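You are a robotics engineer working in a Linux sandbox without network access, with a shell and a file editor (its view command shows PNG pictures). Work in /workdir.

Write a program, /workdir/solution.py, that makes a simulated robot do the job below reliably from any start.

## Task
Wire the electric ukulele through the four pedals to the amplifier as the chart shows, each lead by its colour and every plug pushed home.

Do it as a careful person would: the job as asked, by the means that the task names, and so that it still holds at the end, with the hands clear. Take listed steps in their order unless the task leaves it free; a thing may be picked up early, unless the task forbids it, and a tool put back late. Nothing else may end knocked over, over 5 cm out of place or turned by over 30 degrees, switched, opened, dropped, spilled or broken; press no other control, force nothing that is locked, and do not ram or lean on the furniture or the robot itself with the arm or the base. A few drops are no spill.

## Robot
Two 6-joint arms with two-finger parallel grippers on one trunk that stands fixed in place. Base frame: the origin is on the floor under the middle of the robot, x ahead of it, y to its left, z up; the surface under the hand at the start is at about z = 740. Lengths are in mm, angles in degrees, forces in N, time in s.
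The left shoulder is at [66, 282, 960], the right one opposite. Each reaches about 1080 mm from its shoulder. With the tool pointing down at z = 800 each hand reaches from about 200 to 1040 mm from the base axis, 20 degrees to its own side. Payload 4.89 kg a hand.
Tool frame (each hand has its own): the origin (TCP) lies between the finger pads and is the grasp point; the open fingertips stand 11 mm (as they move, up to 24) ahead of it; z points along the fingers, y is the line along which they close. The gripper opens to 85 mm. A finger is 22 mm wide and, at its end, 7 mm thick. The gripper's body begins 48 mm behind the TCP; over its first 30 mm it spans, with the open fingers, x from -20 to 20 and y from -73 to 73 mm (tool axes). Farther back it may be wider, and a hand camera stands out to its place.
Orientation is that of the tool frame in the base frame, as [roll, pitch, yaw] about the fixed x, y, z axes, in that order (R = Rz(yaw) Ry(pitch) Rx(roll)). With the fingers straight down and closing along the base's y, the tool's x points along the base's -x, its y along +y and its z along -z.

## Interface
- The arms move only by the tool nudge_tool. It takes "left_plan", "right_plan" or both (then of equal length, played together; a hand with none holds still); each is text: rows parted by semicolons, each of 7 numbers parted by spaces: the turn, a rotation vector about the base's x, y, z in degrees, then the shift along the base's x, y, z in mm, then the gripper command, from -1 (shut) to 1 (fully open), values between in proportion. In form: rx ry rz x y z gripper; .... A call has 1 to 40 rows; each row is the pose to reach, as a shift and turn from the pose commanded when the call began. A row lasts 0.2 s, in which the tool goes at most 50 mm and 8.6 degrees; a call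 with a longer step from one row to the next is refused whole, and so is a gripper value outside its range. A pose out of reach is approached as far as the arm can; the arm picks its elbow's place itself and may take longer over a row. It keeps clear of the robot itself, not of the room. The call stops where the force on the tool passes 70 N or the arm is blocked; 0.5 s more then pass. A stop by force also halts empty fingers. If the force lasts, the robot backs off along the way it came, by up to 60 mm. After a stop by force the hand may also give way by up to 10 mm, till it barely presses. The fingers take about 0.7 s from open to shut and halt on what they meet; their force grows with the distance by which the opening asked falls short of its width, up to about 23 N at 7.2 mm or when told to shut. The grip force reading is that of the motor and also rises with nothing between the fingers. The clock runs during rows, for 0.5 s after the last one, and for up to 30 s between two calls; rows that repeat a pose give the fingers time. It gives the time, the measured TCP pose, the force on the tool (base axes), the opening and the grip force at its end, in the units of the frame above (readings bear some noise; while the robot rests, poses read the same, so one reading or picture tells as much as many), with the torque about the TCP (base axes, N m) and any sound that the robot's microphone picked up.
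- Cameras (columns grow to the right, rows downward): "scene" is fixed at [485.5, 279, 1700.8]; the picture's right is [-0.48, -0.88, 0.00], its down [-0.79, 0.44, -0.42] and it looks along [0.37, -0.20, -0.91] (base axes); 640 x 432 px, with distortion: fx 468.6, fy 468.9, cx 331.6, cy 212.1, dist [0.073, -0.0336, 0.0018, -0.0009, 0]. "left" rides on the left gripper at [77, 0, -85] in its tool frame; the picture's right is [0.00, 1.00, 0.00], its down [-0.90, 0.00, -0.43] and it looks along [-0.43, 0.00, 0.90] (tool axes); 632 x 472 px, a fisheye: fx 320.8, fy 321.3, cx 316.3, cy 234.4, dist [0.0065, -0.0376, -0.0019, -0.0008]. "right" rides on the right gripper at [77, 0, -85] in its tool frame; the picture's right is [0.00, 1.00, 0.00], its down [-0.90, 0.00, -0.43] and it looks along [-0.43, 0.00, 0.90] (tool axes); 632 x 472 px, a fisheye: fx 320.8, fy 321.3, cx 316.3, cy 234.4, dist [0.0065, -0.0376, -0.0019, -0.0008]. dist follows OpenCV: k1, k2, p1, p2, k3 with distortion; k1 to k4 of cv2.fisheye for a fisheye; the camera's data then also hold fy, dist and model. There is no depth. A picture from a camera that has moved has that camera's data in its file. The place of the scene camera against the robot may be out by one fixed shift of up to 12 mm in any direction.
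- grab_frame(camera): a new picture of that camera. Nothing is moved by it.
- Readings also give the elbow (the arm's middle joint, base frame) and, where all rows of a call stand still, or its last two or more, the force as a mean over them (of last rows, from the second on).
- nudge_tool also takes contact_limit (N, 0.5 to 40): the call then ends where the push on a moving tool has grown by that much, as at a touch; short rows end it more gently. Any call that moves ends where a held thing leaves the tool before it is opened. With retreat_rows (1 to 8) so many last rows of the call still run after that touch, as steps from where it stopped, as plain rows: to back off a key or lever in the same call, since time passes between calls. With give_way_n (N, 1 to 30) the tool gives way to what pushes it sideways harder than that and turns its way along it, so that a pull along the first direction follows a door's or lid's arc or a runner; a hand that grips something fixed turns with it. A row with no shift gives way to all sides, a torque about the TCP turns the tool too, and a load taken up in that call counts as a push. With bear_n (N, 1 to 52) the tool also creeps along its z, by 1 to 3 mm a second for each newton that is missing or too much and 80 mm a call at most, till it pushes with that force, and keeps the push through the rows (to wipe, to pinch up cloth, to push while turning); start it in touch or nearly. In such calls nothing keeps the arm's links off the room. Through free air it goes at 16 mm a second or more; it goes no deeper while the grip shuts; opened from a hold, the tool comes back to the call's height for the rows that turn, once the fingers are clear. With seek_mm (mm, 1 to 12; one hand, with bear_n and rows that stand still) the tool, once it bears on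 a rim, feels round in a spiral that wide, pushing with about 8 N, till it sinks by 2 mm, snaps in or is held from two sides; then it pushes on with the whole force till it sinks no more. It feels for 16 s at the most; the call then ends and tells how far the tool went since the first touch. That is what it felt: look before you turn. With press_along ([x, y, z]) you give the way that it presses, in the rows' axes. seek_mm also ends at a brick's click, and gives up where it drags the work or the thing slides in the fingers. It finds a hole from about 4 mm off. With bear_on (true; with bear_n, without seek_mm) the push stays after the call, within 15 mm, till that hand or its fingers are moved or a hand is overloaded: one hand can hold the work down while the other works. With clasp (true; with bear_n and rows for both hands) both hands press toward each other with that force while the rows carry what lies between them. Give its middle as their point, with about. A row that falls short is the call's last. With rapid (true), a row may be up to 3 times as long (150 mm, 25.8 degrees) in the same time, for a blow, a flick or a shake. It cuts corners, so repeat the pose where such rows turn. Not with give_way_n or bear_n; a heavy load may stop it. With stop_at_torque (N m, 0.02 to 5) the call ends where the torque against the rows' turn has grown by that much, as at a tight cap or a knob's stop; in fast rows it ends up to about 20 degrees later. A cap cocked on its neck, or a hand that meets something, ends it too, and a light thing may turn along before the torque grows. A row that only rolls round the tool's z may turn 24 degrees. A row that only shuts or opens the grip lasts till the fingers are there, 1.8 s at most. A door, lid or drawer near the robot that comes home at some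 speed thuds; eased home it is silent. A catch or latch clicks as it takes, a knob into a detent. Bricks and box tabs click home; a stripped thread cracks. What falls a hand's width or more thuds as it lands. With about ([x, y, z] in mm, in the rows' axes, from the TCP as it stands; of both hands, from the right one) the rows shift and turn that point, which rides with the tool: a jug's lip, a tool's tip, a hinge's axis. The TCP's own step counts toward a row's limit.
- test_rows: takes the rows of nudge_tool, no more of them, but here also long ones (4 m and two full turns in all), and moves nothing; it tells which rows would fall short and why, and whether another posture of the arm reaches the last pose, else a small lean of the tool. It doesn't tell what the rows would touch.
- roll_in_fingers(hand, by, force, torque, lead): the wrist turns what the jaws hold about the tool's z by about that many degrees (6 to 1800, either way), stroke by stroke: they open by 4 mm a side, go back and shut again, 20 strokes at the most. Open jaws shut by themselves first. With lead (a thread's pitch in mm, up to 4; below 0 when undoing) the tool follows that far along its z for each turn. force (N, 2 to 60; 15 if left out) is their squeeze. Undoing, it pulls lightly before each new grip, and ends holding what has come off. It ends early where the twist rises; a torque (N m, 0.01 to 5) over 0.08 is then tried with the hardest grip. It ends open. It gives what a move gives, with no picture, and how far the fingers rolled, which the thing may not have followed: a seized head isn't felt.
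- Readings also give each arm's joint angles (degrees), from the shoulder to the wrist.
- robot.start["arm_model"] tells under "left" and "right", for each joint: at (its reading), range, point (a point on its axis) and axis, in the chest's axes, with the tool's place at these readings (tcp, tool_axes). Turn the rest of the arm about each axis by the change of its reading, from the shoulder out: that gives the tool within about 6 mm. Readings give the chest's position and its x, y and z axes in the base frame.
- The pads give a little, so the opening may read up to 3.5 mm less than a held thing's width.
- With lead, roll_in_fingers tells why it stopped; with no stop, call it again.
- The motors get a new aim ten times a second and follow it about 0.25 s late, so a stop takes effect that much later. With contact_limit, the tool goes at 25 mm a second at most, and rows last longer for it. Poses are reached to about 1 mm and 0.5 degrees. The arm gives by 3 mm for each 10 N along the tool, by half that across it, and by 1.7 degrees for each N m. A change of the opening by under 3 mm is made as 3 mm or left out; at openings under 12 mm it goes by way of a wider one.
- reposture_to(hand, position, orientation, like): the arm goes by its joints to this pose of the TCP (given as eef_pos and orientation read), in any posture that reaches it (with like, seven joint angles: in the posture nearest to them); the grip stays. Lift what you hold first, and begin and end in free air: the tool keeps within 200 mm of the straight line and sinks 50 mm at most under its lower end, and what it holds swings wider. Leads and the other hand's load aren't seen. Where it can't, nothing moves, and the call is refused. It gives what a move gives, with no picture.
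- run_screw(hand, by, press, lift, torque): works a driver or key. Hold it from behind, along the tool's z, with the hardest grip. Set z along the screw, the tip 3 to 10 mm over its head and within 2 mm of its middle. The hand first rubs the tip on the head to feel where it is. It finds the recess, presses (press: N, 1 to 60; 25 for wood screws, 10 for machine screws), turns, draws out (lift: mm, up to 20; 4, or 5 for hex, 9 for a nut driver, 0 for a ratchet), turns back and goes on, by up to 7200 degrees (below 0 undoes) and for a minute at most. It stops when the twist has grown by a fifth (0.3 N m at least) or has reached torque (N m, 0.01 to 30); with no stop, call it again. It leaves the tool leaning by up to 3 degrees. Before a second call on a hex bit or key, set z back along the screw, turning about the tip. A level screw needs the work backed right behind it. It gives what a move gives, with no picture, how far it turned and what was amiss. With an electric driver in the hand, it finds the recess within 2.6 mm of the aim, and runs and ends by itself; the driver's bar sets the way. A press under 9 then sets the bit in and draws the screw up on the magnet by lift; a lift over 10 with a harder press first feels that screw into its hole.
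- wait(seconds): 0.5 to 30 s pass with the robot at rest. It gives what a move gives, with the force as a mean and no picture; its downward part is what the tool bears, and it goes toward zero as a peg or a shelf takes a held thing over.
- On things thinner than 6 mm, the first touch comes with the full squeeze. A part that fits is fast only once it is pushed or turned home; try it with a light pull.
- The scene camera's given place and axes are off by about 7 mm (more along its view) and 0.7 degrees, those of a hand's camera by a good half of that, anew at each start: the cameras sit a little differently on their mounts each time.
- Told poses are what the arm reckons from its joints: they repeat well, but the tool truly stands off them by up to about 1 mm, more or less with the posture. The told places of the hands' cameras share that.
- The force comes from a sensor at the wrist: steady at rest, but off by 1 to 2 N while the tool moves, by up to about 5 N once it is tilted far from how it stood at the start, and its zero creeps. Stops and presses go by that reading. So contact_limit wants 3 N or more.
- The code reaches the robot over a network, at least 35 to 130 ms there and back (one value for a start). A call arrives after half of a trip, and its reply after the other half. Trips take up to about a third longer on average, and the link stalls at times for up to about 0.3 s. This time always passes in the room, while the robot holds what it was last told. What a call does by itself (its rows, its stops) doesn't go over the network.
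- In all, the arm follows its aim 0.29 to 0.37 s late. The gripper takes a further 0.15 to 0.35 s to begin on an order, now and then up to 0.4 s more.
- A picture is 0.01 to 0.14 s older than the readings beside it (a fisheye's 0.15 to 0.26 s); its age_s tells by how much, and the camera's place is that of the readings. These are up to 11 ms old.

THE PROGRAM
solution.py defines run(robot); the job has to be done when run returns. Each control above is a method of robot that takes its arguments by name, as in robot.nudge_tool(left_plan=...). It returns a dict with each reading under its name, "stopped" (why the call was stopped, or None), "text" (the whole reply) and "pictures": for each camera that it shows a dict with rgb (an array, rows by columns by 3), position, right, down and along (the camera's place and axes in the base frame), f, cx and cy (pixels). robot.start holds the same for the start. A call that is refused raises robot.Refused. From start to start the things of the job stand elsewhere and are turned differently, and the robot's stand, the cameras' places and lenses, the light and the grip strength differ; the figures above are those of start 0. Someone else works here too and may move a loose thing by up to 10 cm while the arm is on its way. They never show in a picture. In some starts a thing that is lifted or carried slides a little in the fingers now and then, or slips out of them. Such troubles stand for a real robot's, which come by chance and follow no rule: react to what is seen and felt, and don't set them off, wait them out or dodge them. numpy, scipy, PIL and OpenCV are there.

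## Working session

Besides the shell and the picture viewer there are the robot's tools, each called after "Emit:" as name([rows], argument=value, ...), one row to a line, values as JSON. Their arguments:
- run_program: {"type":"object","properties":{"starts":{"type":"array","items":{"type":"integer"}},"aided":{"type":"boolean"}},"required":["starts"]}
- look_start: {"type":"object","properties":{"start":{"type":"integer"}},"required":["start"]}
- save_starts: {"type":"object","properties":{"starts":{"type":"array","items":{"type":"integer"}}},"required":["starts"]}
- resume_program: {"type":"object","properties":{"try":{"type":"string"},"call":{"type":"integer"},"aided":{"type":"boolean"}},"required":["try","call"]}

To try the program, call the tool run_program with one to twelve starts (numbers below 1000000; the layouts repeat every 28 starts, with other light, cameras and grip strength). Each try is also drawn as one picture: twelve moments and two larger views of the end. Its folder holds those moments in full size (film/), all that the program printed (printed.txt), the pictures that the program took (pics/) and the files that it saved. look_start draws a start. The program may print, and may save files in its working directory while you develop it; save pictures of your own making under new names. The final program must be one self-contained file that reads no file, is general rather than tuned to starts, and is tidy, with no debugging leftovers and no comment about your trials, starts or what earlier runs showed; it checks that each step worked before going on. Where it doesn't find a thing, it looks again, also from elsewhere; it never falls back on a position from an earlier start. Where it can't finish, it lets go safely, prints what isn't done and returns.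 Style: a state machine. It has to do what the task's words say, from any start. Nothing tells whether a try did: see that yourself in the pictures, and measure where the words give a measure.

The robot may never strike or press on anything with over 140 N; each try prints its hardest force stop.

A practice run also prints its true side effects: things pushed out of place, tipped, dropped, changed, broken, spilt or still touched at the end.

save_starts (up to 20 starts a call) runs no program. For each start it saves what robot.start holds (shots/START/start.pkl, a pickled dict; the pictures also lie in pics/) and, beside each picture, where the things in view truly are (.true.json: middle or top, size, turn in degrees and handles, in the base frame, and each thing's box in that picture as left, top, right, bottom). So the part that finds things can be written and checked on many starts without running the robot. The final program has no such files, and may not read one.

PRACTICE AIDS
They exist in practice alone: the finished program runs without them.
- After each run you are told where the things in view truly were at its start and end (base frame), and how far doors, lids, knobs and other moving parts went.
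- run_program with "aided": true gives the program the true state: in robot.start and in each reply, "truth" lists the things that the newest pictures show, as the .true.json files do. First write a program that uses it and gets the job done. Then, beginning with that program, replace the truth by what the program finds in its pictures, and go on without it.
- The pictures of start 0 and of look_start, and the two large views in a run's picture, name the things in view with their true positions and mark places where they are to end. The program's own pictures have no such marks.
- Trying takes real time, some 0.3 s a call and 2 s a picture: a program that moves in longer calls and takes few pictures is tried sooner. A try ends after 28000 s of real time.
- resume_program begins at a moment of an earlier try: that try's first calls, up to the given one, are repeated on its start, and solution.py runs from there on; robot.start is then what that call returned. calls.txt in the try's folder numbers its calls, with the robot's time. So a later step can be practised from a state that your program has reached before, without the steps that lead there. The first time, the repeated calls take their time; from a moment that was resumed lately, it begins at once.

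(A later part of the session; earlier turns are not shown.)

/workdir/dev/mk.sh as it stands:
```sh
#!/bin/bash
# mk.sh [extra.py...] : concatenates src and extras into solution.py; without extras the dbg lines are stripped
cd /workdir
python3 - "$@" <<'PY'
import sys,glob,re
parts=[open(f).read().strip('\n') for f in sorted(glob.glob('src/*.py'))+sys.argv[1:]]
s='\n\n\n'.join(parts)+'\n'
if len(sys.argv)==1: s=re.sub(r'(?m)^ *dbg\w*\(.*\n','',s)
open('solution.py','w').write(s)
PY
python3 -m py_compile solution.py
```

```bash
cd /workdir && grep -v "stopped in row" runs/066*/log.txt | grep -v "stand_out [rywb]"| cut -c1-150
```

```text
[491] t=0 real=12 insert green
hold [-1.8 -0.3 -3.1] [-1.3 -0.1 -3.5] 0.58 0.44
marks [(array([-0.2,  0.2,  0. ]), np.float64(0.98))]
PUSHED green right -190 0 depth 26.8 None [ 4.6 -0.9  1.3] [[-0.6, -0.1, -14.9]]
closed right 14.4 [ 3.5 -0.2 16. ] [ 0.644 -0.003  0.765]
PRESSED 26.8 28.2 False [ 5.2 -0.6  3.4]
[504] t=1605 real=68 inspect green
stand_out green -1.0 0.95 False
stand_out green 1.5 0.9 False
[523] t=1632 real=99 reseat green
closed right 14.4 [ 3.5 -0.4 16.6] [ 0.644 -0.     0.765]
PRESSED 28.5 28.9 False [5.1 0.  3.6]
[533] t=1665 real=132 inspect green
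stand_out green -1.0 0.95 False
stand_out green 1.5 0.91 False
[551] t=1690 real=160 reseat green
closed right 14.4 [ 3.7  0.3 16.6] [0.641 0.004 0.767]
PULLED None 14.4 [ 3.8 -0.8 -0.7]
[558] t=1711 real=186 insert green
hold [-1.6 -0.4 -1.5] [-0.4 -0.2 -2.5] 0.59 0.58
marks [(array([ 0.1, -0.2,  0. ]), np.float64(0.98))]
swept 60 0 [ 4.2 -0.3 -0.1]
swept 60 -30 [ 4.4 -0.5  0.9]
swept 4 -30 [ 3.8 -0.5  0.1]
swept 4 35 [ 4.8 -0.3  0.4]
swept 4 0 [ 5.2  0.  -0.1]
PUSHED green right -190 0 depth 32.8 snap [ 4.7 -0.6  2.8] [[-0.7, 0.2, -19.0]]
FIRMED 32.9 [ 4.6 -1.5  9.9]
[574] t=1756 real=272 inspect green
stand_out green -1.0 0.95 False
stand_out green 0.0 0.76 False
[592] t=1780 real=299 finish green
!! [593] All leads are wired.
!! [593] END time 1784.3 real 301
```

```bash
cd /workdir && dev/mk.sh && wc -l solution.py && awk 'length>120' solution.py | wc -l && grep -c dbg solution.py; md5sum solution.py dev/solution_v_final4.py; diff <(cat dev/solution_v_final4.py) solution.py
```

```text
1715 solution.py
0
0
7017e4cf35da197e749541af1cc3fc3c  solution.py
9078833f29b80603544a3ecffd405cd1  dev/solution_v_final4.py
1037c1037,1041
<     reseated: bool = False
---
>     remedies: int = 0  # how often its plug has been seen to since
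> 
>     @property
>     def seated(self):
>         return self.filled and self.home and self.proud < 1.2
1083c1087
<     and, once every lead is wired, choose -> inspect (-> reseat -> inspect) -> finish.
---
>     and, once every lead is wired, choose -> inspect (-> reseat ... -> inspect) -> finish.
1408a1413,1418
>     @staticmethod
>     def taking(plug, azimuth):
>         """The pose that takes a hanging plug from a side, not so steep that the gripper would push the cable away."""
>         excess = max(plug.axis @ heading(azimuth) - 0.2, 0)
>         return holding(GRASP, Plug(plug.centre, unit(plug.axis - excess * heading(azimuth))), azimuth)
> 
1417c1427
<             grasp = holding(GRASP, plug, azimuth)
---
>             grasp = self.taking(plug, azimuth)
1449c1459
<         rig.reach(hand, holding(GRASP, plug, azimuth), pace=12)
---
>         rig.reach(hand, self.taking(plug, azimuth), pace=12)
1527a1538,1548
>     def sweep(self, hand, socket, azimuth):
>         """Draws the held plug low across its socket, so that a cable that hangs over it is bent aside."""
>         way = X if socket.refusals % 2 else -X
>         for height, shift in ((60, 0), (60, -30), (4, -30), (4, 35), (4, 0)):
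>             self.rig.line(hand, self.over(hand, socket, height, azimuth).shifted(shift * way), pace=8, guard=12)
> 
>     def bear_down(self, hand, stroke):
>         """Pushes a plug down until it bears firmly, and takes the push off again."""
>         self.rig.line(hand, self.rig.aim[hand].shifted(-stroke * Z), pace=1.5, guard=28)
>         self.rig.ease(hand)
> 
1535c1556,1559
<             if rig.snaps > snaps or self.depth(hand, socket) > 7:
---
>             if rig.snaps > snaps:
>                 self.bear_down(hand, 13)
>                 return True
>             if self.depth(hand, socket) > 7:
1537c1561
<                 return rig.snaps > snaps
---
>                 return False
1557,1558c1581
<             rig.line(hand, rig.aim[hand].shifted((depth - PIN_LENGTH - 24) * Z), pace=1.5, guard=28)
<             rig.ease(hand)
---
>             self.bear_down(hand, PIN_LENGTH - depth + 24)
1593a1617,1618
>         if socket.refusals:
>             self.sweep(hand, socket, azimuth)
1615,1619c1640,1641
<     def unplug(self):
<         """Pulls out a plug whose mate has got away, so that the lead can hang from it again."""
<         hand = "left" if self.lead.sockets["left"].filled else "right"
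<         socket = self.lead.sockets[hand]
<         self.put_down()
---
>     def pull_out(self, hand, socket):
>         """Draws a plug out of a pedal and keeps hold of it."""
1626a1649,1654
> 
>     def unplug(self):
>         """Pulls out a plug whose mate has got away, so that the lead can hang from it again."""
>         hand = "left" if self.lead.sockets["left"].filled else "right"
>         self.put_down()
>         self.pull_out(hand, self.lead.sockets[hand])
1649a1678
>         """The plugs that have not snapped in or seem to stand proud, as long as a remedy is left for them."""
1651c1680
<                 if socket.filled and not socket.reseated and (socket.proud > 1.2 or not socket.home)]
---
>                 if socket.filled and not socket.seated and socket.remedies < (1 if socket.device in LOOSE else 2)]
1654,1660c1683,1693
<         """Pushes once more on each plug that has not snapped in or seems to stand proud."""
<         for lead, hand, socket in self.doubtful():
<             self.lead, socket.reseated = lead, True
<             azimuth = self.approach_standing(hand, socket)
<             with suppress(Setback):
<                 socket.home |= self.press_home(hand, socket, azimuth, PIN_LENGTH - socket.proud)
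<             self.withdraw(hand, socket)
---
>         """Pushes once more on a doubtful plug; one that stays so is drawn out, to be plugged in anew."""
>         self.lead, hand, socket = self.doubtful()[0]
>         socket.remedies += 1
>         if socket.remedies > 1:
>             socket.refusals += 1
>             self.pull_out(hand, socket)
>             return self.decide
>         azimuth = self.approach_standing(hand, socket)
>         with suppress(Setback):
>             socket.home |= self.press_home(hand, socket, azimuth, PIN_LENGTH - socket.proud)
>         self.withdraw(hand, socket)
1671,1672c1704
<         undone = [lead.colour for lead in self.leads
<                   if not lead.wired or any(not socket.home or socket.proud > 3 for socket in lead.sockets.values())]
---
>         undone = [lead.colour for lead in self.leads if not all(socket.seated for socket in lead.sockets.values())]
```

```bash
cd /workdir && cp solution.py dev/solution_v_final5.py && cd dev && timeout 500 ./py fake.py 0.08 8 2>&1 | tail -20
```

```text
2 dangle: * the tool
50 find
8 finish
89 insert
6 insert: * the tool
1 insert: the * hand has missed the C plug
10 inspect
50 pick_up
1 pick_up: * the tool
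1 pick_up: no C plug is seen where a hand can take it
3 pick_up: the * hand could not lift the C plug
5 pick_up: the * hand has missed the C plug
1 reseat
94 take
3 take: the * hand has missed the C plug
38 touch insert
3 touch reseat
1 unplug
Counter({'dangle': 372, 'insert': 258})
Counter({"('azimuth', np.int64(140))": 38, "('azimuth', np.int64(-140))": 38, "('azimuth', np.int64(120))": 4, "('azimuth', np.int64(-120))": 4, "('azimuth', np.int64(-160))": 2, "('azimuth', np.int64(160))": 2, "('CAUGHT', 'left')": 2, "('azimuth', np.int64(-60))": 1, "('azimuth', np.int64(-220))": 1, "('azimuth', np.int64(-180))": 1, "('azimuth', np.int64(-100))": 1, "('azimuth', np.int64(180))": 1, "('CAUGHT', 'right')": 1, "('azimuth', np.int64(100))": 1})
```

```bash
cd /workdir && sed -n 1000,1400p solution.py
```

```text
    def carry(self, choices, pace=25.0):
        """Moves both hands in step by the first roomy enough of several series of stages."""
        plans = []
        for stages in choices:
            plans.append(self.in_step(stages))
            if plans[-1][1] > 12:
                break
        paths, gap = max(plans, key=lambda plan: plan[1])
        if gap < 0:
            raise Setback("the hands have no free way together")
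        self.go(paths, pace)


# ----------------------------------------------------------------------------------------- the job

GRASP = Plug(np.array([4.0, 0.0, 16.5]), np.array([cos(50), 0.0, sin(50)]))  # a well-held plug, tool frame
HANG_Z, HANG_DROP, HANG_OFFSET = 970.0, 335.0, 55.0
TAKE_AZIMUTH = 140.0
PUSH_AZIMUTHS = (155.0, 210.0, 110.0)  # each new try at a socket bends the cables round it another way
NARROW, WIDE = 28.0, 44.0
HOVER = 130.0  # how high over its socket a plug arrives
PINCH_PARTS = ((0, BARREL_RADIUS, 4), (32, PIN_RADIUS, 8), (-42, CABLE_RADIUS, 7))  # place, radius and side play
PINCH_SPOTS = [(along, side * play, radius) for along, radius, play in PINCH_PARTS for side in (0, -1, 1)]
PINCH_LEANS = (0, 12, -12, 24, -24, 36, -36)
SURVEY_STANCES = ((180, 0), (250, 0), (215, 25), (180, 35), (125, 35), (110, 0))  # azimuth and lean
SURVEY_SHIFTS = np.array([(0, 0, 0), (-35, 45, 25), (25, -45, -15)], float)
TRIES_IN_A_ROW, SETBACKS_ALLOWED, COLLISIONS_ALLOWED = 3, 30, 2


@dataclass
class Socket:
    device: str
    point: np.ndarray
    filled: bool = False
    home: bool = False  # whether its plug was heard to snap in
    refusals: int = 0  # how often it would not
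    proud: float = 0.0  # by how much its plug was last seen to stand out
    remedies: int = 0  # how often its plug has been seen to since

    @property
    def seated(self):
        return self.filled and self.home and self.proud < 1.2

    def plug(self, depth=PIN_LENGTH):
        """A plug whose pin is that deep in this socket, or above it where the depth is below zero."""
        return Plug(self.point + (BARREL_HALF + PIN_LENGTH - depth) * Z, -Z)


@dataclass
class Lead:
    """A lead and its two sockets, by the hand that serves each."""
    colour: str
    sockets: dict
    lies_at: float  # its y on the table, infinite where that is not known
    put_off: int = 0
    bad_pinches: list = field(default_factory=list)

    @property
    def wired(self):
        return all(socket.filled for socket in self.sockets.values())

    @property
    def stuck(self):
        """Whether it is plugged into a loose device alone, which a pull on the plug would lift."""
        return [socket.device in LOOSE for socket in self.sockets.values() if socket.filled] == [True]

    def screens(self, other):
        """How much this lead, once wired, would arch between the robot and the place where another lies."""
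        right, left = sorted(socket.point[1] for socket in self.sockets.values())
        return ramp(min(other.lies_at - right, left - other.lies_at), -50, 20)


@dataclass
class Pinch:
    """A way to pick up a lying plug: where the fingertips go, and the width that they will hold."""
    merit: float
    hand: str
    pose: Pose
    plug: Plug
    spot: np.ndarray
    width: float


class Job:
    """The state machine: each state is a method that does one step and returns the next state.

    survey -> choose -> decide -> (find -> pick_up | take | dangle | insert | unplug) -> decide ...
    and, once every lead is wired, choose -> inspect (-> reseat ... -> inspect) -> finish.
    A step that fails raises a Setback, which leads back to decide, directly or by slacken or put_off.
    """

    def __init__(self, robot):
        self.rig = Rig(robot)
        self.plan = Planner(self.rig)
        self.leads, self.lead, self.pinch, self.taker = [], None, None, None
        self.station = None  # where a free plug hangs to be taken
        self.held = dict.fromkeys(HANDS)  # each hand's plug, in its tool frame
        self.ready = dict.fromkeys(HANDS, False)  # whether it is held fit to be pushed in
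        self.setbacks, self.failed, self.streak = 0, None, 0

    def run(self):
        state = self.survey
        while state:
            try:
                state = state()
            except Exception as setback:  # a Setback, a refused call, or a fit with nothing to work on
                print(f"{state.__name__}: {setback}")
                state = self.recover(state, setback)

    def recover(self, state, setback):
        """Has a failed step tried again; after repeated failures the lead is put down for later."""
        self.setbacks += 1
        self.streak = self.streak + 1 if state == self.failed else 1
        self.failed = state
        if state == self.survey:
            return self.survey if self.setbacks < len(SURVEY_SHIFTS) else self.finish
        unsafe = self.plan.caught or self.plan.collisions > COLLISIONS_ALLOWED
        if unsafe or self.setbacks > SETBACKS_ALLOWED or state == self.inspect:
            return self.finish
        if state == self.pick_up:
            self.lead.bad_pinches.append(self.pinch.spot)
        if isinstance(setback, Snag) and any(self.held.values()):
            return self.slacken
        return self.decide if self.streak < TRIES_IN_A_ROW else self.put_off

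    # -- looking

    def views_from(self, hand, poses):
        return (self.rig.look(hand) for _ in self.plan.visit(hand, poses))

    @staticmethod
    def search(views, find):
        """Takes one more picture after another until find succeeds on those so far."""
        seen, failure = [], Setback("there is no place to look from")
        for view in views:
            seen.append(view)
            try:
                return find(seen)
            except Setback as setback:
                failure = setback
        raise failure

    def make_room(self, hand):
        """Takes the other hand home, or farther out where a hand has reached across."""
        other = OTHER[hand]
        across = max(SIDE[other] * self.rig.aim[hand].p[1] - 80, 0)
        self.plan.travel(other, HOME[other].shifted(SIDE[other] * across * Y))

    def survey(self):
        """Finds the devices' sockets and reads from the chart which lead joins which."""
        rig, plan, shift = self.rig, self.plan, SURVEY_SHIFTS[self.setbacks]
        overviews, chart_views = [], []
        for hand in HANDS:
            self.make_room(hand)
            plan.travel(hand, Pose(shift + [760, SIDE[hand] * 130, 1020], DOWN))
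            view = rig.look(hand)
            rig.gain[hand] = view.table_gain([860, SIDE[hand] * 90])
            view.rebalance(rig.gain[hand])
            overviews.append(view)
            chart_views += self.views_from(hand, [Pose(shift + [720, SIDE[hand] * 100, 1020], leaning(180, 55))])
        inputs, outputs = self.measure_pedals(overviews, shift)
        for view in chart_views:
            view.remount(rig.mount[view.hand])
        rows, plan.solid["chart"] = read_chart(chart_views)
        middle = np.mean(list(inputs.values()) + list(outputs.values()), axis=0)
        outputs[UKULELE] = self.locate(UKULELE, "left", middle + 330 * Y)
        inputs[AMPLIFIER] = self.locate(AMPLIFIER, "right", middle - 330 * Y)
        self.station = np.array([min(middle[0] + 115, 860), 0, HANG_Z])
        for source, colour, sink in rows:
            ends = [Socket(source, outputs[source]), Socket(sink, inputs[sink])]
            ends.sort(key=lambda end: -end.point[1])
            seen = [plug.centre[1] for view in overviews for plug in self.lying(view, colour)]
            self.leads.append(Lead(colour, dict(zip(HANDS, ends)), np.mean(seen) if seen else np.inf))
        return self.choose

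    def measure_pedals(self, overviews, shift):
        """The pedals' IN and OUT sockets; seen from many sides, they also tell how the cameras are mounted."""
        points = {(colour, i): point for colour in PEDALS for i, point in enumerate(find_pedal(overviews, colour))}
        middle = np.mean(list(points.values()), axis=0) + shift / 2
        views = list(overviews)
        for hand in HANDS[::-1]:
            side = SIDE[hand]
            self.make_room(hand)
            views += self.views_from(hand, [facing(middle + side * 60 * Y, leaning(side * azimuth, lean), 230)
                                            for azimuth, lean in SURVEY_STANCES])
        sightings = []
        for view, (key, point) in itertools.product(views, points.items()):
            if norm(view.eye.p - point) < 380 and unit(view.eye.p - point)[2] > 0.55:
                marks = [mark for mark, _ in socket_marks(view, point, 10) if face_tint(view, mark, key[0]) > 0.3]
                sightings += [(view, key, view.project(mark)) for mark in marks[:1]]
        points = adjust_cameras(self.rig, sightings, points)
        inputs, outputs = {}, {}
        for colour in PEDALS:
            left, right = points[colour, 0], points[colour, 1]
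            inputs[colour], outputs[colour] = read_labels(colour, points, sightings)
            yaw = angle_of(right[0] - left[0], left[1] - right[1])
            self.plan.solid[colour] = Box.standing((left + right) / 2 - 29 * heading(yaw), yaw, PEDAL_SIZE, TABLE_Z)
        return inputs, outputs

    def locate(self, device, hand, near):
        """The socket of the ukulele or the amplifier, which stand loose; notes the room that they take."""
        outward = SIDE[hand] * Y
        poses = [facing(near + shift, leaning(azimuth, 0), 300) for shift, azimuth in (
            (0, 180), (70 * X, 160), (120 * outward, 200), (-70 * X, 180), (-100 * outward, 180))]
        point, self.plan.solid[device] = self.search(self.views_from(hand, poses),
                                                     lambda views: LOOSE[device](views[-1], near))
        return point

    # -- deciding

    def choose(self):
        """Takes on the lead that will be least in the way of the others; one that has been put off waits."""
        waiting = [lead for lead in self.leads if not lead.wired and not lead.stuck]
        if not waiting:
            return self.inspect
        self.lead = min(waiting, key=lambda lead: (
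            lead.put_off, sum(lead.screens(other) for other in waiting if other is not lead)))
        self.failed = None
        return self.decide

    def decide(self):
        """Picks the step that follows from what is held and what is plugged in."""
        for hand in HANDS:
            self.ready[hand] &= self.holds(hand, 2 * BARREL_RADIUS)
            if self.held[hand] and self.rig.empty(hand):
                self.let_go(hand, NARROW)
        holders = [hand for hand in HANDS if self.held[hand]]
        seated = [hand for hand in HANDS if self.lead.sockets[hand].filled]
        if self.lead.wired or self.lead.stuck and not self.ready[OTHER[seated[0]]]:
            self.put_down()
            return self.choose
        if seated:
            return self.insert if self.ready[OTHER[seated[0]]] else self.unplug
        if len(holders) == 2:
            for hand in filter(self.plan.is_low, HANDS):
                self.lift(hand, self.plan.way_up(hand, self.rig.aim[hand]))
            return self.insert if all(self.ready.values()) else self.dangle
        return self.take if holders else self.find

    def slacken(self):
        """Lets go of one plug of a snagged lead; the hand that took its plug last keeps it."""
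        self.let_go(min((hand for hand in HANDS if self.held[hand]), key=lambda hand: hand == self.taker), WIDE)
        return self.decide

    def put_off(self):
        """Lays a troublesome lead down, to begin it anew later, and looks where its loose device now stands."""
        self.lead.put_off += 1
        self.put_down()
        for hand, socket in self.lead.sockets.items():
            if socket.device in LOOSE and not socket.filled:
                with suppress(Setback):
                    self.make_room(hand)
                    socket.point = self.locate(socket.device, hand, socket.point)
        return self.choose

    # -- holding

    def holds(self, hand, width):
        return -PAD_GIVE < self.rig.opening(hand) - width < 2.5 and not self.rig.empty(hand)

    def close_on(self, hand, plug, width=2 * BARREL_RADIUS):
        """Shuts the fingers on a plug, which they bring into their middle."""
        held = plug.into(self.rig.measured(hand))
        self.rig.grip(hand, 0)
        if not self.holds(hand, width):
            self.let_go(hand, NARROW)
            raise Setback(f"the {hand} hand has missed the {self.lead.colour} plug")
        self.held[hand] = Plug(held.centre * [1, 0, 1], unit(held.axis * [1, 0, 1]))

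    def let_go(self, hand, opening):
        self.held[hand], self.ready[hand] = None, False
        self.rig.grip(hand, opening)
        self.plan.back_off(hand)

    def lift(self, hand, path):
        """Lifts a held plug along a path; lets go of it again where a cable turns out to be caught in the fingers."""
        if not self.plan.feel(hand, path):
            self.let_go(hand, WIDE)
            raise Setback(f"the {hand} hand could not lift the {self.lead.colour} plug")

    def put_down(self):
        """Lets go of whatever is held, the last plug just above the table behind the pedals."""
        holders = sorted((hand for hand in HANDS if self.held[hand]), key=lambda hand: self.rig.aim[hand].p[2])
        for hand in holders:
            if hand == holders[-1]:
                y = np.clip(np.mean([socket.point[1] for socket in self.lead.sockets.values()]), -200, 200)
                self.make_room(hand)
                next(self.plan.visit(hand, [Pose(np.array([self.station[0] + 40, y + aside, z]), DOWN)
                                            for z in (800, 860) for aside in (0, -70, 70, -140, 140)]), None)
            self.let_go(hand, WIDE)

    def upright(self, hand, centre, azimuth=None):
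        """The pose in which a hand holds its plug pin down at a point."""
        held = self.held[hand] if self.ready[hand] else GRASP
        return holding(held, Plug(centre, -Z), SIDE[hand] * TAKE_AZIMUTH if azimuth is None else azimuth)

    def aloft(self, hand):
        """The pose from which the other plug of the held lead hangs at the station."""
        R = turn(Z, -SIDE[hand] * 35) @ turn(X, SIDE[hand] * 150) @ leaning(180, 90)
        held = self.held[hand]
        return Pose(self.station + HANG_DROP * Z - R @ (held.centre - HANG_OFFSET * held.axis), R)

    def midway(self, hand, spread):
        """A pose halfway between upright and aloft, where the hands pass each other."""
        way = straight([self.upright(hand, self.station)], [self.aloft(hand)])[0]
        return Pose(self.station + [-30, SIDE[hand] * spread, 190], way.R[len(way.R) // 2])

    # -- picking a lead up

    def lying(self, view, colour, around=None, reach=330):
        """The plugs of a colour that a picture shows on the table, behind the pedals unless told where."""
        if around is None:
            around = np.array([self.station[0] + 20, view.eye.p[1]])
        view.rebalance(view.table_gain([self.station[0] + 30, np.clip(around[1], -150, 150)]))
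        return find_lying(view, colour, around, reach, self.plan.hidden)

    def pinches(self, view, plug, hands):
        """The ways in which the hands can pinch a lying plug from above: by its barrel, its pin or its cable."""
        others = [other for lead in self.leads if not lead.wired
                  for other in self.lying(view, lead.colour, plug.centre, 60) if norm(other.centre - plug.centre) > 8]
        foot = np.r_[plug.centre[:2], max(plug.centre[2] - BARREL_RADIUS, TABLE_Z) + 2]
        for along, aside, radius in PINCH_SPOTS:
            spot = foot + along * normal_part(plug.axis, Z) + aside * np.cross(Z, plug.axis)
            drawback = abs(along) / 5 + abs(aside) / 3 + 40 * clutter(view, plug, along, aside, radius, NARROW)
            drawback += 30 * ramp(room_among(others, spot, plug.axis, NARROW), 3, -2)
            drawback += 20 * sum(norm(spot - place) < 15 for place in self.lead.bad_pinches)
            for hand, lean in itertools.product(hands, PINCH_LEANS):
                R = leaning(angle_of(plug.axis[1], plug.axis[0]), lean)
                pose = Pose(spot - FINGERTIP * R[:, 2] + FINGER_HALF_WIDTH * sin(abs(lean)) * Z, R)
                firm, soft = self.plan.room_above(hand, pose, NARROW, HOME[OTHER[hand]])
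                if firm > 4:
                    merit = min(firm, 15) + min(soft, 10) / 2 + SIDE[hand] * spot[1] / 50 - abs(lean) / 4 - drawback
                    yield Pinch(merit, hand, pose, plug, spot, 2 * radius)

    def best(self, pinches):
        if not pinches:
            raise Setback(f"no {self.lead.colour} plug is seen where a hand can take it")
        return max(pinches, key=lambda pinch: pinch.merit)

    def overviews(self):
        """Pictures of the table behind the pedals, by the nearer hand first and then from ever other places."""
        hands = HANDS if self.lead.lies_at > 0 else HANDS[::-1]
        for x, y, azimuth, lean in ((20, 130, 180, 15), (90, 60, 120, 0), (-10, 280, 200, 0)):
            for hand in hands:
                self.make_room(hand)
                self.rig.grip(hand, FULL_OPENING)
                middle = np.array([self.station[0] + x, SIDE[hand] * y, TABLE_Z])
                yield from self.views_from(hand, [facing(middle, leaning(SIDE[hand] * azimuth, lean), 330)])
            hands = hands[::-1]

    def find(self):
        """Looks for the lead's plugs on the table and settles how to pick one up."""
        pinches = []
        for count, view in enumerate(self.overviews(), 1):
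            for plug in self.lying(view, self.lead.colour):
                pinches += self.pinches(view, plug, HANDS)
            if pinches and (self.best(pinches).merit > 15 or count >= 2 + 2 * self.lead.put_off):
                break
        self.pinch = self.best(pinches)
        return self.pick_up

    def pick_up(self):
        """Looks at the chosen plug from near by, pinches it and lifts it off the table."""
        rig, hand, place = self.rig, self.pinch.hand, self.pinch.plug.centre

        def best_in_sight(views):
            plugs = self.lying(views[-1], self.lead.colour, place, 70)
            return self.best([pinch for plug in plugs for pinch in self.pinches(views[-1], plug, [hand])])

        self.make_room(hand)
        rig.grip(hand, NARROW)
        poses = [self.pinch.pose.shifted(110 * Z)]
        poses += [facing(place, leaning(azimuth, lean), 240)
                  for azimuth, lean in ((180, -25), (115, 0), (245, 0), (180, 20))]
        self.pinch = pinch = self.search(self.views_from(hand, poses), best_in_sight)
        self.plan.travel(hand, pinch.pose.shifted(110 * Z))
        stopped = rig.line(hand, pinch.pose.shifted(20 * Z), guard=12) or rig.line(hand, pinch.pose, pace=5, guard=8)
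        if stopped and norm(rig.aim[hand].p - pinch.pose.p) > 5:
            self.let_go(hand, NARROW)
            raise Setback(f"something is in the way of the {hand} hand's fingers")
        self.close_on(hand, pinch.plug, pinch.width)
        self.raise_lead(hand)
        return self.decide

    # -- getting both plugs upright into the hands

    def raise_lead(self, hand):
        """Lifts the held plug, first straight up, until the other one hangs at the station."""
        start, goal = self.rig.aim[hand], self.aloft(hand)
        if norm(start.p - goal.p) < 10:
            return
        self.make_room(hand)
        up = self.plan.way_up(hand, start)
        for share in (1, 0.6, 0.3, 0):
            high = goal.shifted(share * (np.clip(start.p[1], -300, 300) - goal.p[1]) * Y)
            low = high.shifted(min(max(start.p[2], 1060) - high.p[2], 0) * Z)
            turning = self.rig.arms[hand].swing(up[-1], low)
            rest = Pose.joined(straight([low], [high]) + straight([high], [goal]))
            if self.plan.gap(hand, Pose.joined([turning, rest]), cables=False) > 0:
                self.lift(hand, Pose.joined([up, turning]))
                return self.plan.go({hand: rest}, pace=15)
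```

```bash
cd /workdir && sed -n 1400,1715p solution.py
```

```text
                return self.plan.go({hand: rest}, pace=15)
        raise Setback(f"the {hand} hand cannot lift the lead")

    def view_at_rest(self, hand):
        """A picture taken once the hanging plug has stopped swinging."""
        view = self.rig.look(hand)
        for _ in range(12):
            self.rig.wait(2.8)
            before, view = view, self.rig.look(hand)
            if not stirred(before, view):
                break
        return view

    @staticmethod
    def taking(plug, azimuth):
        """The pose that takes a hanging plug from a side, not so steep that the gripper would push the cable away."""
        excess = max(plug.axis @ heading(azimuth) - 0.2, 0)
        return holding(GRASP, Plug(plug.centre, unit(plug.axis - excess * heading(azimuth))), azimuth)

    def approach_hanging(self, hand, plug):
        """Brings a hand up to a hanging plug, not from where its cable curves to; gives the side that it comes from."""
        def drawback(azimuth):
            return 170 * max(0, plug.axis @ heading(azimuth) - 0.1) + abs(abs(azimuth) - TAKE_AZIMUTH) / 10

        plan = self.plan
        hanging = Box(Pose(plug.centre - 80 * plug.axis, frame_along(plug.axis, X)), np.array([125, 10, 10]))
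        for azimuth in sorted(SIDE[hand] * np.arange(60, 221, 20), key=drawback):
            grasp = self.taking(plug, azimuth)
            plan.cables["hanging"] = hanging
            path = plan.route(hand, grasp.backed(60))
            del plan.cables["hanging"]
            if path is not None and plan.gap(hand, straight([path[-1]], [grasp])[0], cables=False) > 0:
                plan.go({hand: path}, pace=25)
                return azimuth
        raise Setback(f"the {hand} hand cannot get to the hanging {self.lead.colour} plug")

    def spot_hanging(self, hand):
        """The hanging plug, and the pictures from several sides in which a hand has found it."""
        poses = [facing(self.station, leaning(SIDE[hand] * azimuth, lean), 230)
                 for azimuth, lean in ((90, 35), (140, 35), (115, 50), (165, 25))]
        self.plan.travel(hand, poses[0])
        first = self.view_at_rest(hand)
        if self.rig.empty(OTHER[hand]):
            raise Setback(f"the {self.lead.colour} lead has slipped from the {OTHER[hand]} hand")
        return self.search(self.views_from(hand, poses[1:]), lambda later: (
            find_hanging([first] + later, self.lead.colour, self.station), [first] + later))

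    def take(self):
        """Lets the free plug hang from one hand and takes it with the other, ready to be pushed in."""
        rig, colour = self.rig, self.lead.colour
        hand = "right" if self.held["left"] else "left"
        self.raise_lead(OTHER[hand])
        rig.grip(hand, WIDE)
        rough, views = self.spot_hanging(hand)
        azimuth = self.approach_hanging(hand, rough)
        views.append(rig.look(hand))
        plug = PlugFit(views, colour).refine(rough, COARSE + FINE)
        if norm(plug.centre - rough.centre) > 6:
            raise Setback(f"the {colour} plug does not hang still")
        rig.reach(hand, self.taking(plug, azimuth), pace=12)
        self.close_on(hand, PlugFit(views + [rig.look(hand)], colour).refine(plug, FINE))
        self.ready[hand], self.taker = True, hand
        return self.decide

    def dangle(self):
        """Lets go of a plug that is not held well, so that it hangs from the other hand."""
        hand = "right" if self.ready["left"] else "left"
        holder = OTHER[hand]
        last = {hand: self.upright(hand, self.station + 25 * heading(SIDE[hand] * TAKE_AZIMUTH) + 30 * Z),
                holder: self.aloft(holder)}
        self.plan.carry([{h: self.midway(h, spread) for h in HANDS}, last] for spread in (95, 120))
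        self.let_go(hand, WIDE)
        return self.decide

    # -- plugging in

    def approach_azimuth(self, hand, socket):
        """The side on which the wrist has most room while the hand pushes a plug into a socket."""
        scores, liked = {}, PUSH_AZIMUTHS[socket.refusals % len(PUSH_AZIMUTHS)]
        for azimuth in SIDE[hand] * np.arange(110, 211, 10):
            seated = self.upright(hand, socket.plug().centre, azimuth)
            firm, soft = self.plan.room_above(hand, seated, NARROW, WITHDRAWN[OTHER[hand]])
            spare = self.rig.arms[hand].joints(self.over(hand, socket, HOVER, azimuth))[1]
            scores[azimuth] = 3 * min(firm, 10) + min(soft, 8) + 5 * min(spare, 4) - abs(abs(azimuth) - liked) / 10
        return max(scores, key=scores.get)

    def over(self, hand, socket, height, azimuth):
        """The pose in which the tip of the hand's plug is at a height above a socket."""
        return self.upright(hand, socket.plug(-height).centre, azimuth)

    def levelling(self):
        """Stages that end with both plugs upright side by side.

        Where a hand is aloft, the lower one first draws back, lest the slack cable slip behind its gripper.
        """
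        level = {hand: self.upright(hand, self.station + [0, SIDE[hand] * 85, 50]) for hand in HANDS}
        low, top = sorted(HANDS, key=lambda hand: self.rig.aim[hand].p[2])
        if self.rig.aim[top].p[2] < HANG_Z + 250:
            return [level]
        drawn = self.upright(low, self.station + 90 * heading(SIDE[low] * TAKE_AZIMUTH) + 30 * Z)
        return [{low: drawn, top: self.rig.aim[top]}, {low: drawn, top: self.midway(top, 100)}, level]

    def bring_pair(self, hand, socket, azimuth):
        """Brings one plug low over its socket, the other hand keeping the cable slack; gives a picture on the way."""
        other, stages = OTHER[hand], self.levelling()
        aside = socket.point + SIDE[other] * 170 * Y + 40 * X
        aside[2] = max(end.point[2] for end in self.lead.sockets.values())
        beside = [self.upright(other, aside + 175 * Z, SIDE[other] * turned) for turned in (140, 120, 160)]
        self.plan.carry(stages + [{hand: self.over(hand, socket, HOVER, azimuth), other: pose}] for pose in beside)
        view = self.rig.look(hand)
        self.plan.carry([[{hand: self.over(hand, socket, 20, azimuth), other: self.rig.aim[other].shifted(-40 * Z)}]])
        return view

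    def bring_last(self, hand, socket, azimuth):
        """Brings a lead's second plug low over its socket; gives a picture on the way."""
        self.plan.carry([[{**self.rig.aim, hand: self.over(hand, socket, 70, azimuth)}]])
        view = self.rig.look(hand)
        self.rig.line(hand, self.over(hand, socket, 20, azimuth))
        return view

    def relocate(self, hand, socket):
        """Finds a loose device's socket anew, with the hand that holds the plug for it."""
        def views():
            azimuth = self.approach_azimuth(hand, socket)
            for turned, shift in ((0, 0), (-30, 30 * Z), (30, -SIDE[hand] * 60 * Y), (0, [-50, 0, 20]),
                                  (0, [-120, SIDE[hand] * 40, 20]), (0, [60, SIDE[hand] * 60, 40])):
                pose = self.over(hand, socket, 110, azimuth + turned).shifted(70 * heading(azimuth + turned) + shift)
                stages = [{**self.rig.aim, hand: pose}]
                if self.plan.in_step(stages)[1] >= 0:
                    self.plan.carry([stages])
                    yield self.rig.look(hand)

        find = LOOSE[socket.device]
        socket.point, self.plan.solid[socket.device] = self.search(views(), lambda seen: find(seen[-1], socket.point))

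    def depth(self, hand, socket):
        return socket.point[2] - self.held[hand].out_of(self.rig.measured(hand)).tip[2]

    def sweep(self, hand, socket, azimuth):
        """Draws the held plug low across its socket, so that a cable that hangs over it is bent aside."""
        way = X if socket.refusals % 2 else -X
        for height, shift in ((60, 0), (60, -30), (4, -30), (4, 35), (4, 0)):
            self.rig.line(hand, self.over(hand, socket, height, azimuth).shifted(shift * way), pace=8, guard=12)

    def bear_down(self, hand, stroke):
        """Pushes a plug down until it bears firmly, and takes the push off again."""
        self.rig.line(hand, self.rig.aim[hand].shifted(-stroke * Z), pace=1.5, guard=28)
        self.rig.ease(hand)

    def enter(self, hand, socket, azimuth):
        """Feels for the hole with the pin and pushes; tells whether the plug has snapped home at once."""
        rig, snaps = self.rig, self.rig.snaps
        for offset in (0, 6, -6):
            start = self.over(hand, socket, 5, azimuth).shifted(offset * heading(azimuth))
            rig.reach(hand, start, pace=5, guard=8)
            rig.stay(hand, 4, bear_n=24, seek_mm=4, press_along=[0, 0, -1])
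            if rig.snaps > snaps:
                self.bear_down(hand, 13)
                return True
            if self.depth(hand, socket) > 7:
                rig.ease(hand)
                return False
            rig.line(hand, start.shifted(12 * Z), pace=5)
            if not self.holds(hand, 2 * BARREL_RADIUS):
                break
        self.ready[hand] = False
        raise Setback(f"the {self.lead.colour} plug does not find its socket")

    def grasp_standing(self, hand, plug, azimuth):
        """Takes a square hold of a plug that stands in a socket."""
        self.rig.grip(hand, NARROW)
        self.rig.reach(hand, holding(GRASP, plug, azimuth), pace=5, guard=12)
        self.close_on(hand, plug)
        self.ready[hand] = True

    def press_home(self, hand, socket, azimuth, depth):
        """Takes a new hold of a plug that is part of the way in and pushes; tells whether it has snapped home."""
        rig, snaps = self.rig, self.rig.snaps
        for _ in range(4):
            depth = min(depth, PIN_LENGTH)
            self.grasp_standing(hand, socket.plug(depth), azimuth)
            self.bear_down(hand, PIN_LENGTH - depth + 24)
            before, depth = depth, self.depth(hand, socket)
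            if rig.snaps > snaps or before > PIN_LENGTH - 6 and depth - before < 2:
                break
        return rig.snaps > snaps

    def withdraw(self, hand, socket):
        """Leaves a plug in its socket, and notes the room that it and its cable take."""
        plan, key = self.plan, (self.lead.colour, hand)
        socket.filled = True
        self.let_go(hand, NARROW)
        plan.solid[key] = Box.standing(socket.point, 0, (14, 14, 42), socket.point[2])
        plan.travel(hand, HOME[hand])
        plan.cables[key] = Box.standing(socket.point - SIDE[hand] * 20 * Y, 0, (30, 60, 75), socket.point[2])

    def insert(self):
        """Pushes one plug home; a pedal's socket comes before that of a device that stands loose.

        A plug that a cable keeps from its seat is drawn out for a new try, unless a loose device would come with it.
        """
        sockets = self.lead.sockets
        hand = min((hand for hand in HANDS if not sockets[hand].filled), key=lambda hand: sockets[hand].device in LOOSE)
        socket = sockets[hand]
        if socket.device in LOOSE:
            self.relocate(hand, socket)
        azimuth = self.approach_azimuth(hand, socket)
        bring = self.bring_pair if self.held[OTHER[hand]] else self.bring_last
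        views = [bring(hand, socket, azimuth), self.rig.look(hand)]
        if not self.holds(hand, 2 * BARREL_RADIUS):
            raise Setback(f"the {self.lead.colour} plug has slipped in the {hand} hand")
        self.held[hand] = find_held(views, self.lead.colour, self.held[hand])
        marks = socket_marks(views[-1], socket.point, 6)
        if marks and marks[0][1] > 0.7:
            socket.point = marks[0][0]
        elif socket.device in LOOSE and not marks:
            raise Setback(f"the socket for the {self.lead.colour} plug is no longer where it was")
        if socket.refusals:
            self.sweep(hand, socket, azimuth)
        socket.home = (self.enter(hand, socket, azimuth)
                       or self.press_home(hand, socket, azimuth, self.depth(hand, socket)))
        if not socket.home and socket.device not in LOOSE and socket.refusals < TRIES_IN_A_ROW:
            socket.refusals += 1
            self.rig.line(hand, self.rig.aim[hand].shifted((PIN_LENGTH + 15) * Z), pace=3)
            raise Setback(f"something keeps the {self.lead.colour} plug from going home")
        self.withdraw(hand, socket)
        return self.decide

    def approach_standing(self, hand, socket):
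        """Brings an empty hand up to the plug in a socket; gives the side from which it comes."""
        for boxes in (self.plan.solid, self.plan.cables):
            boxes.pop((self.lead.colour, hand), None)
        self.plan.travel(OTHER[hand], WITHDRAWN[OTHER[hand]])
        self.rig.grip(hand, NARROW)
        azimuth = self.approach_azimuth(hand, socket)
        near = holding(GRASP, socket.plug(), azimuth).backed(50)
        self.plan.travel(hand, near.shifted([-30, 0, 90]))
        self.rig.line(hand, near, pace=15)
        return azimuth

    def pull_out(self, hand, socket):
        """Draws a plug out of a pedal and keeps hold of it."""
        azimuth = self.approach_standing(hand, socket)
        socket.filled = False
        self.grasp_standing(hand, socket.plug(), azimuth)
        stopped = self.rig.line(hand, self.rig.aim[hand].shifted(40 * Z), pace=3)
        if stopped or not self.holds(hand, 2 * BARREL_RADIUS):
            self.withdraw(hand, socket)
            raise Setback(f"the {self.lead.colour} plug does not come out")

    def unplug(self):
        """Pulls out a plug whose mate has got away, so that the lead can hang from it again."""
        hand = "left" if self.lead.sockets["left"].filled else "right"
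        self.put_down()
        self.pull_out(hand, self.lead.sockets[hand])
        self.ready[hand] = False  # it is to be handed over too, so that the cable arches upward again
        return self.decide

    # -- ending

    def inspect(self):
        """Looks over all plugs from the front; one that has come out or stands proud is seen to."""
        views = []
        points = sorted((socket.point for lead in self.leads for socket in lead.sockets.values()), key=lambda p: -p[1])
        for hand, row in zip(HANDS, (points, points[::-1])):
            self.make_room(hand)
            self.rig.grip(hand, FULL_OPENING)
            views += self.views_from(hand, [facing(np.mean(row[i:i + 3], axis=0), leaning(azimuth, 30), 300)
                                            for i in (0, 3) for azimuth in (180, SIDE[hand] * 145)])
        for lead in self.leads:
            for socket in lead.sockets.values():
                socket.proud = stand_out(views, lead.colour, socket.plug(), socket.point) if socket.filled else 0.0
                if socket.proud > PIN_LENGTH:
                    self.lead, socket.filled = lead, False
                    return self.decide
        return self.reseat if self.doubtful() else self.finish

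    def doubtful(self):
        """The plugs that have not snapped in or seem to stand proud, as long as a remedy is left for them."""
        return [(lead, hand, socket) for lead in self.leads for hand, socket in lead.sockets.items()
                if socket.filled and not socket.seated and socket.remedies < (1 if socket.device in LOOSE else 2)]

    def reseat(self):
        """Pushes once more on a doubtful plug; one that stays so is drawn out, to be plugged in anew."""
        self.lead, hand, socket = self.doubtful()[0]
        socket.remedies += 1
        if socket.remedies > 1:
            socket.refusals += 1
            self.pull_out(hand, socket)
            return self.decide
        azimuth = self.approach_standing(hand, socket)
        with suppress(Setback):
            socket.home |= self.press_home(hand, socket, azimuth, PIN_LENGTH - socket.proud)
        self.withdraw(hand, socket)
        return self.inspect

    def finish(self):
        """Empties and clears the hands, and tells what is not done."""
        with suppress(Exception):
            self.put_down()
        for hand in HANDS:
            with suppress(Exception):
                self.rig.grip(hand, FULL_OPENING)
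                self.plan.travel(hand, HOME[hand])
        undone = [lead.colour for lead in self.leads if not all(socket.seated for socket in lead.sockets.values())]
        if not self.leads:
            print("Not done: the devices and the chart were not made out, so nothing is wired.")
        elif undone:
            print("Not done: these leads are not home at both ends:", ", ".join(undone))
        else:
            print("All leads are wired.")
        return None


def run(robot):
    Job(robot).run()
```

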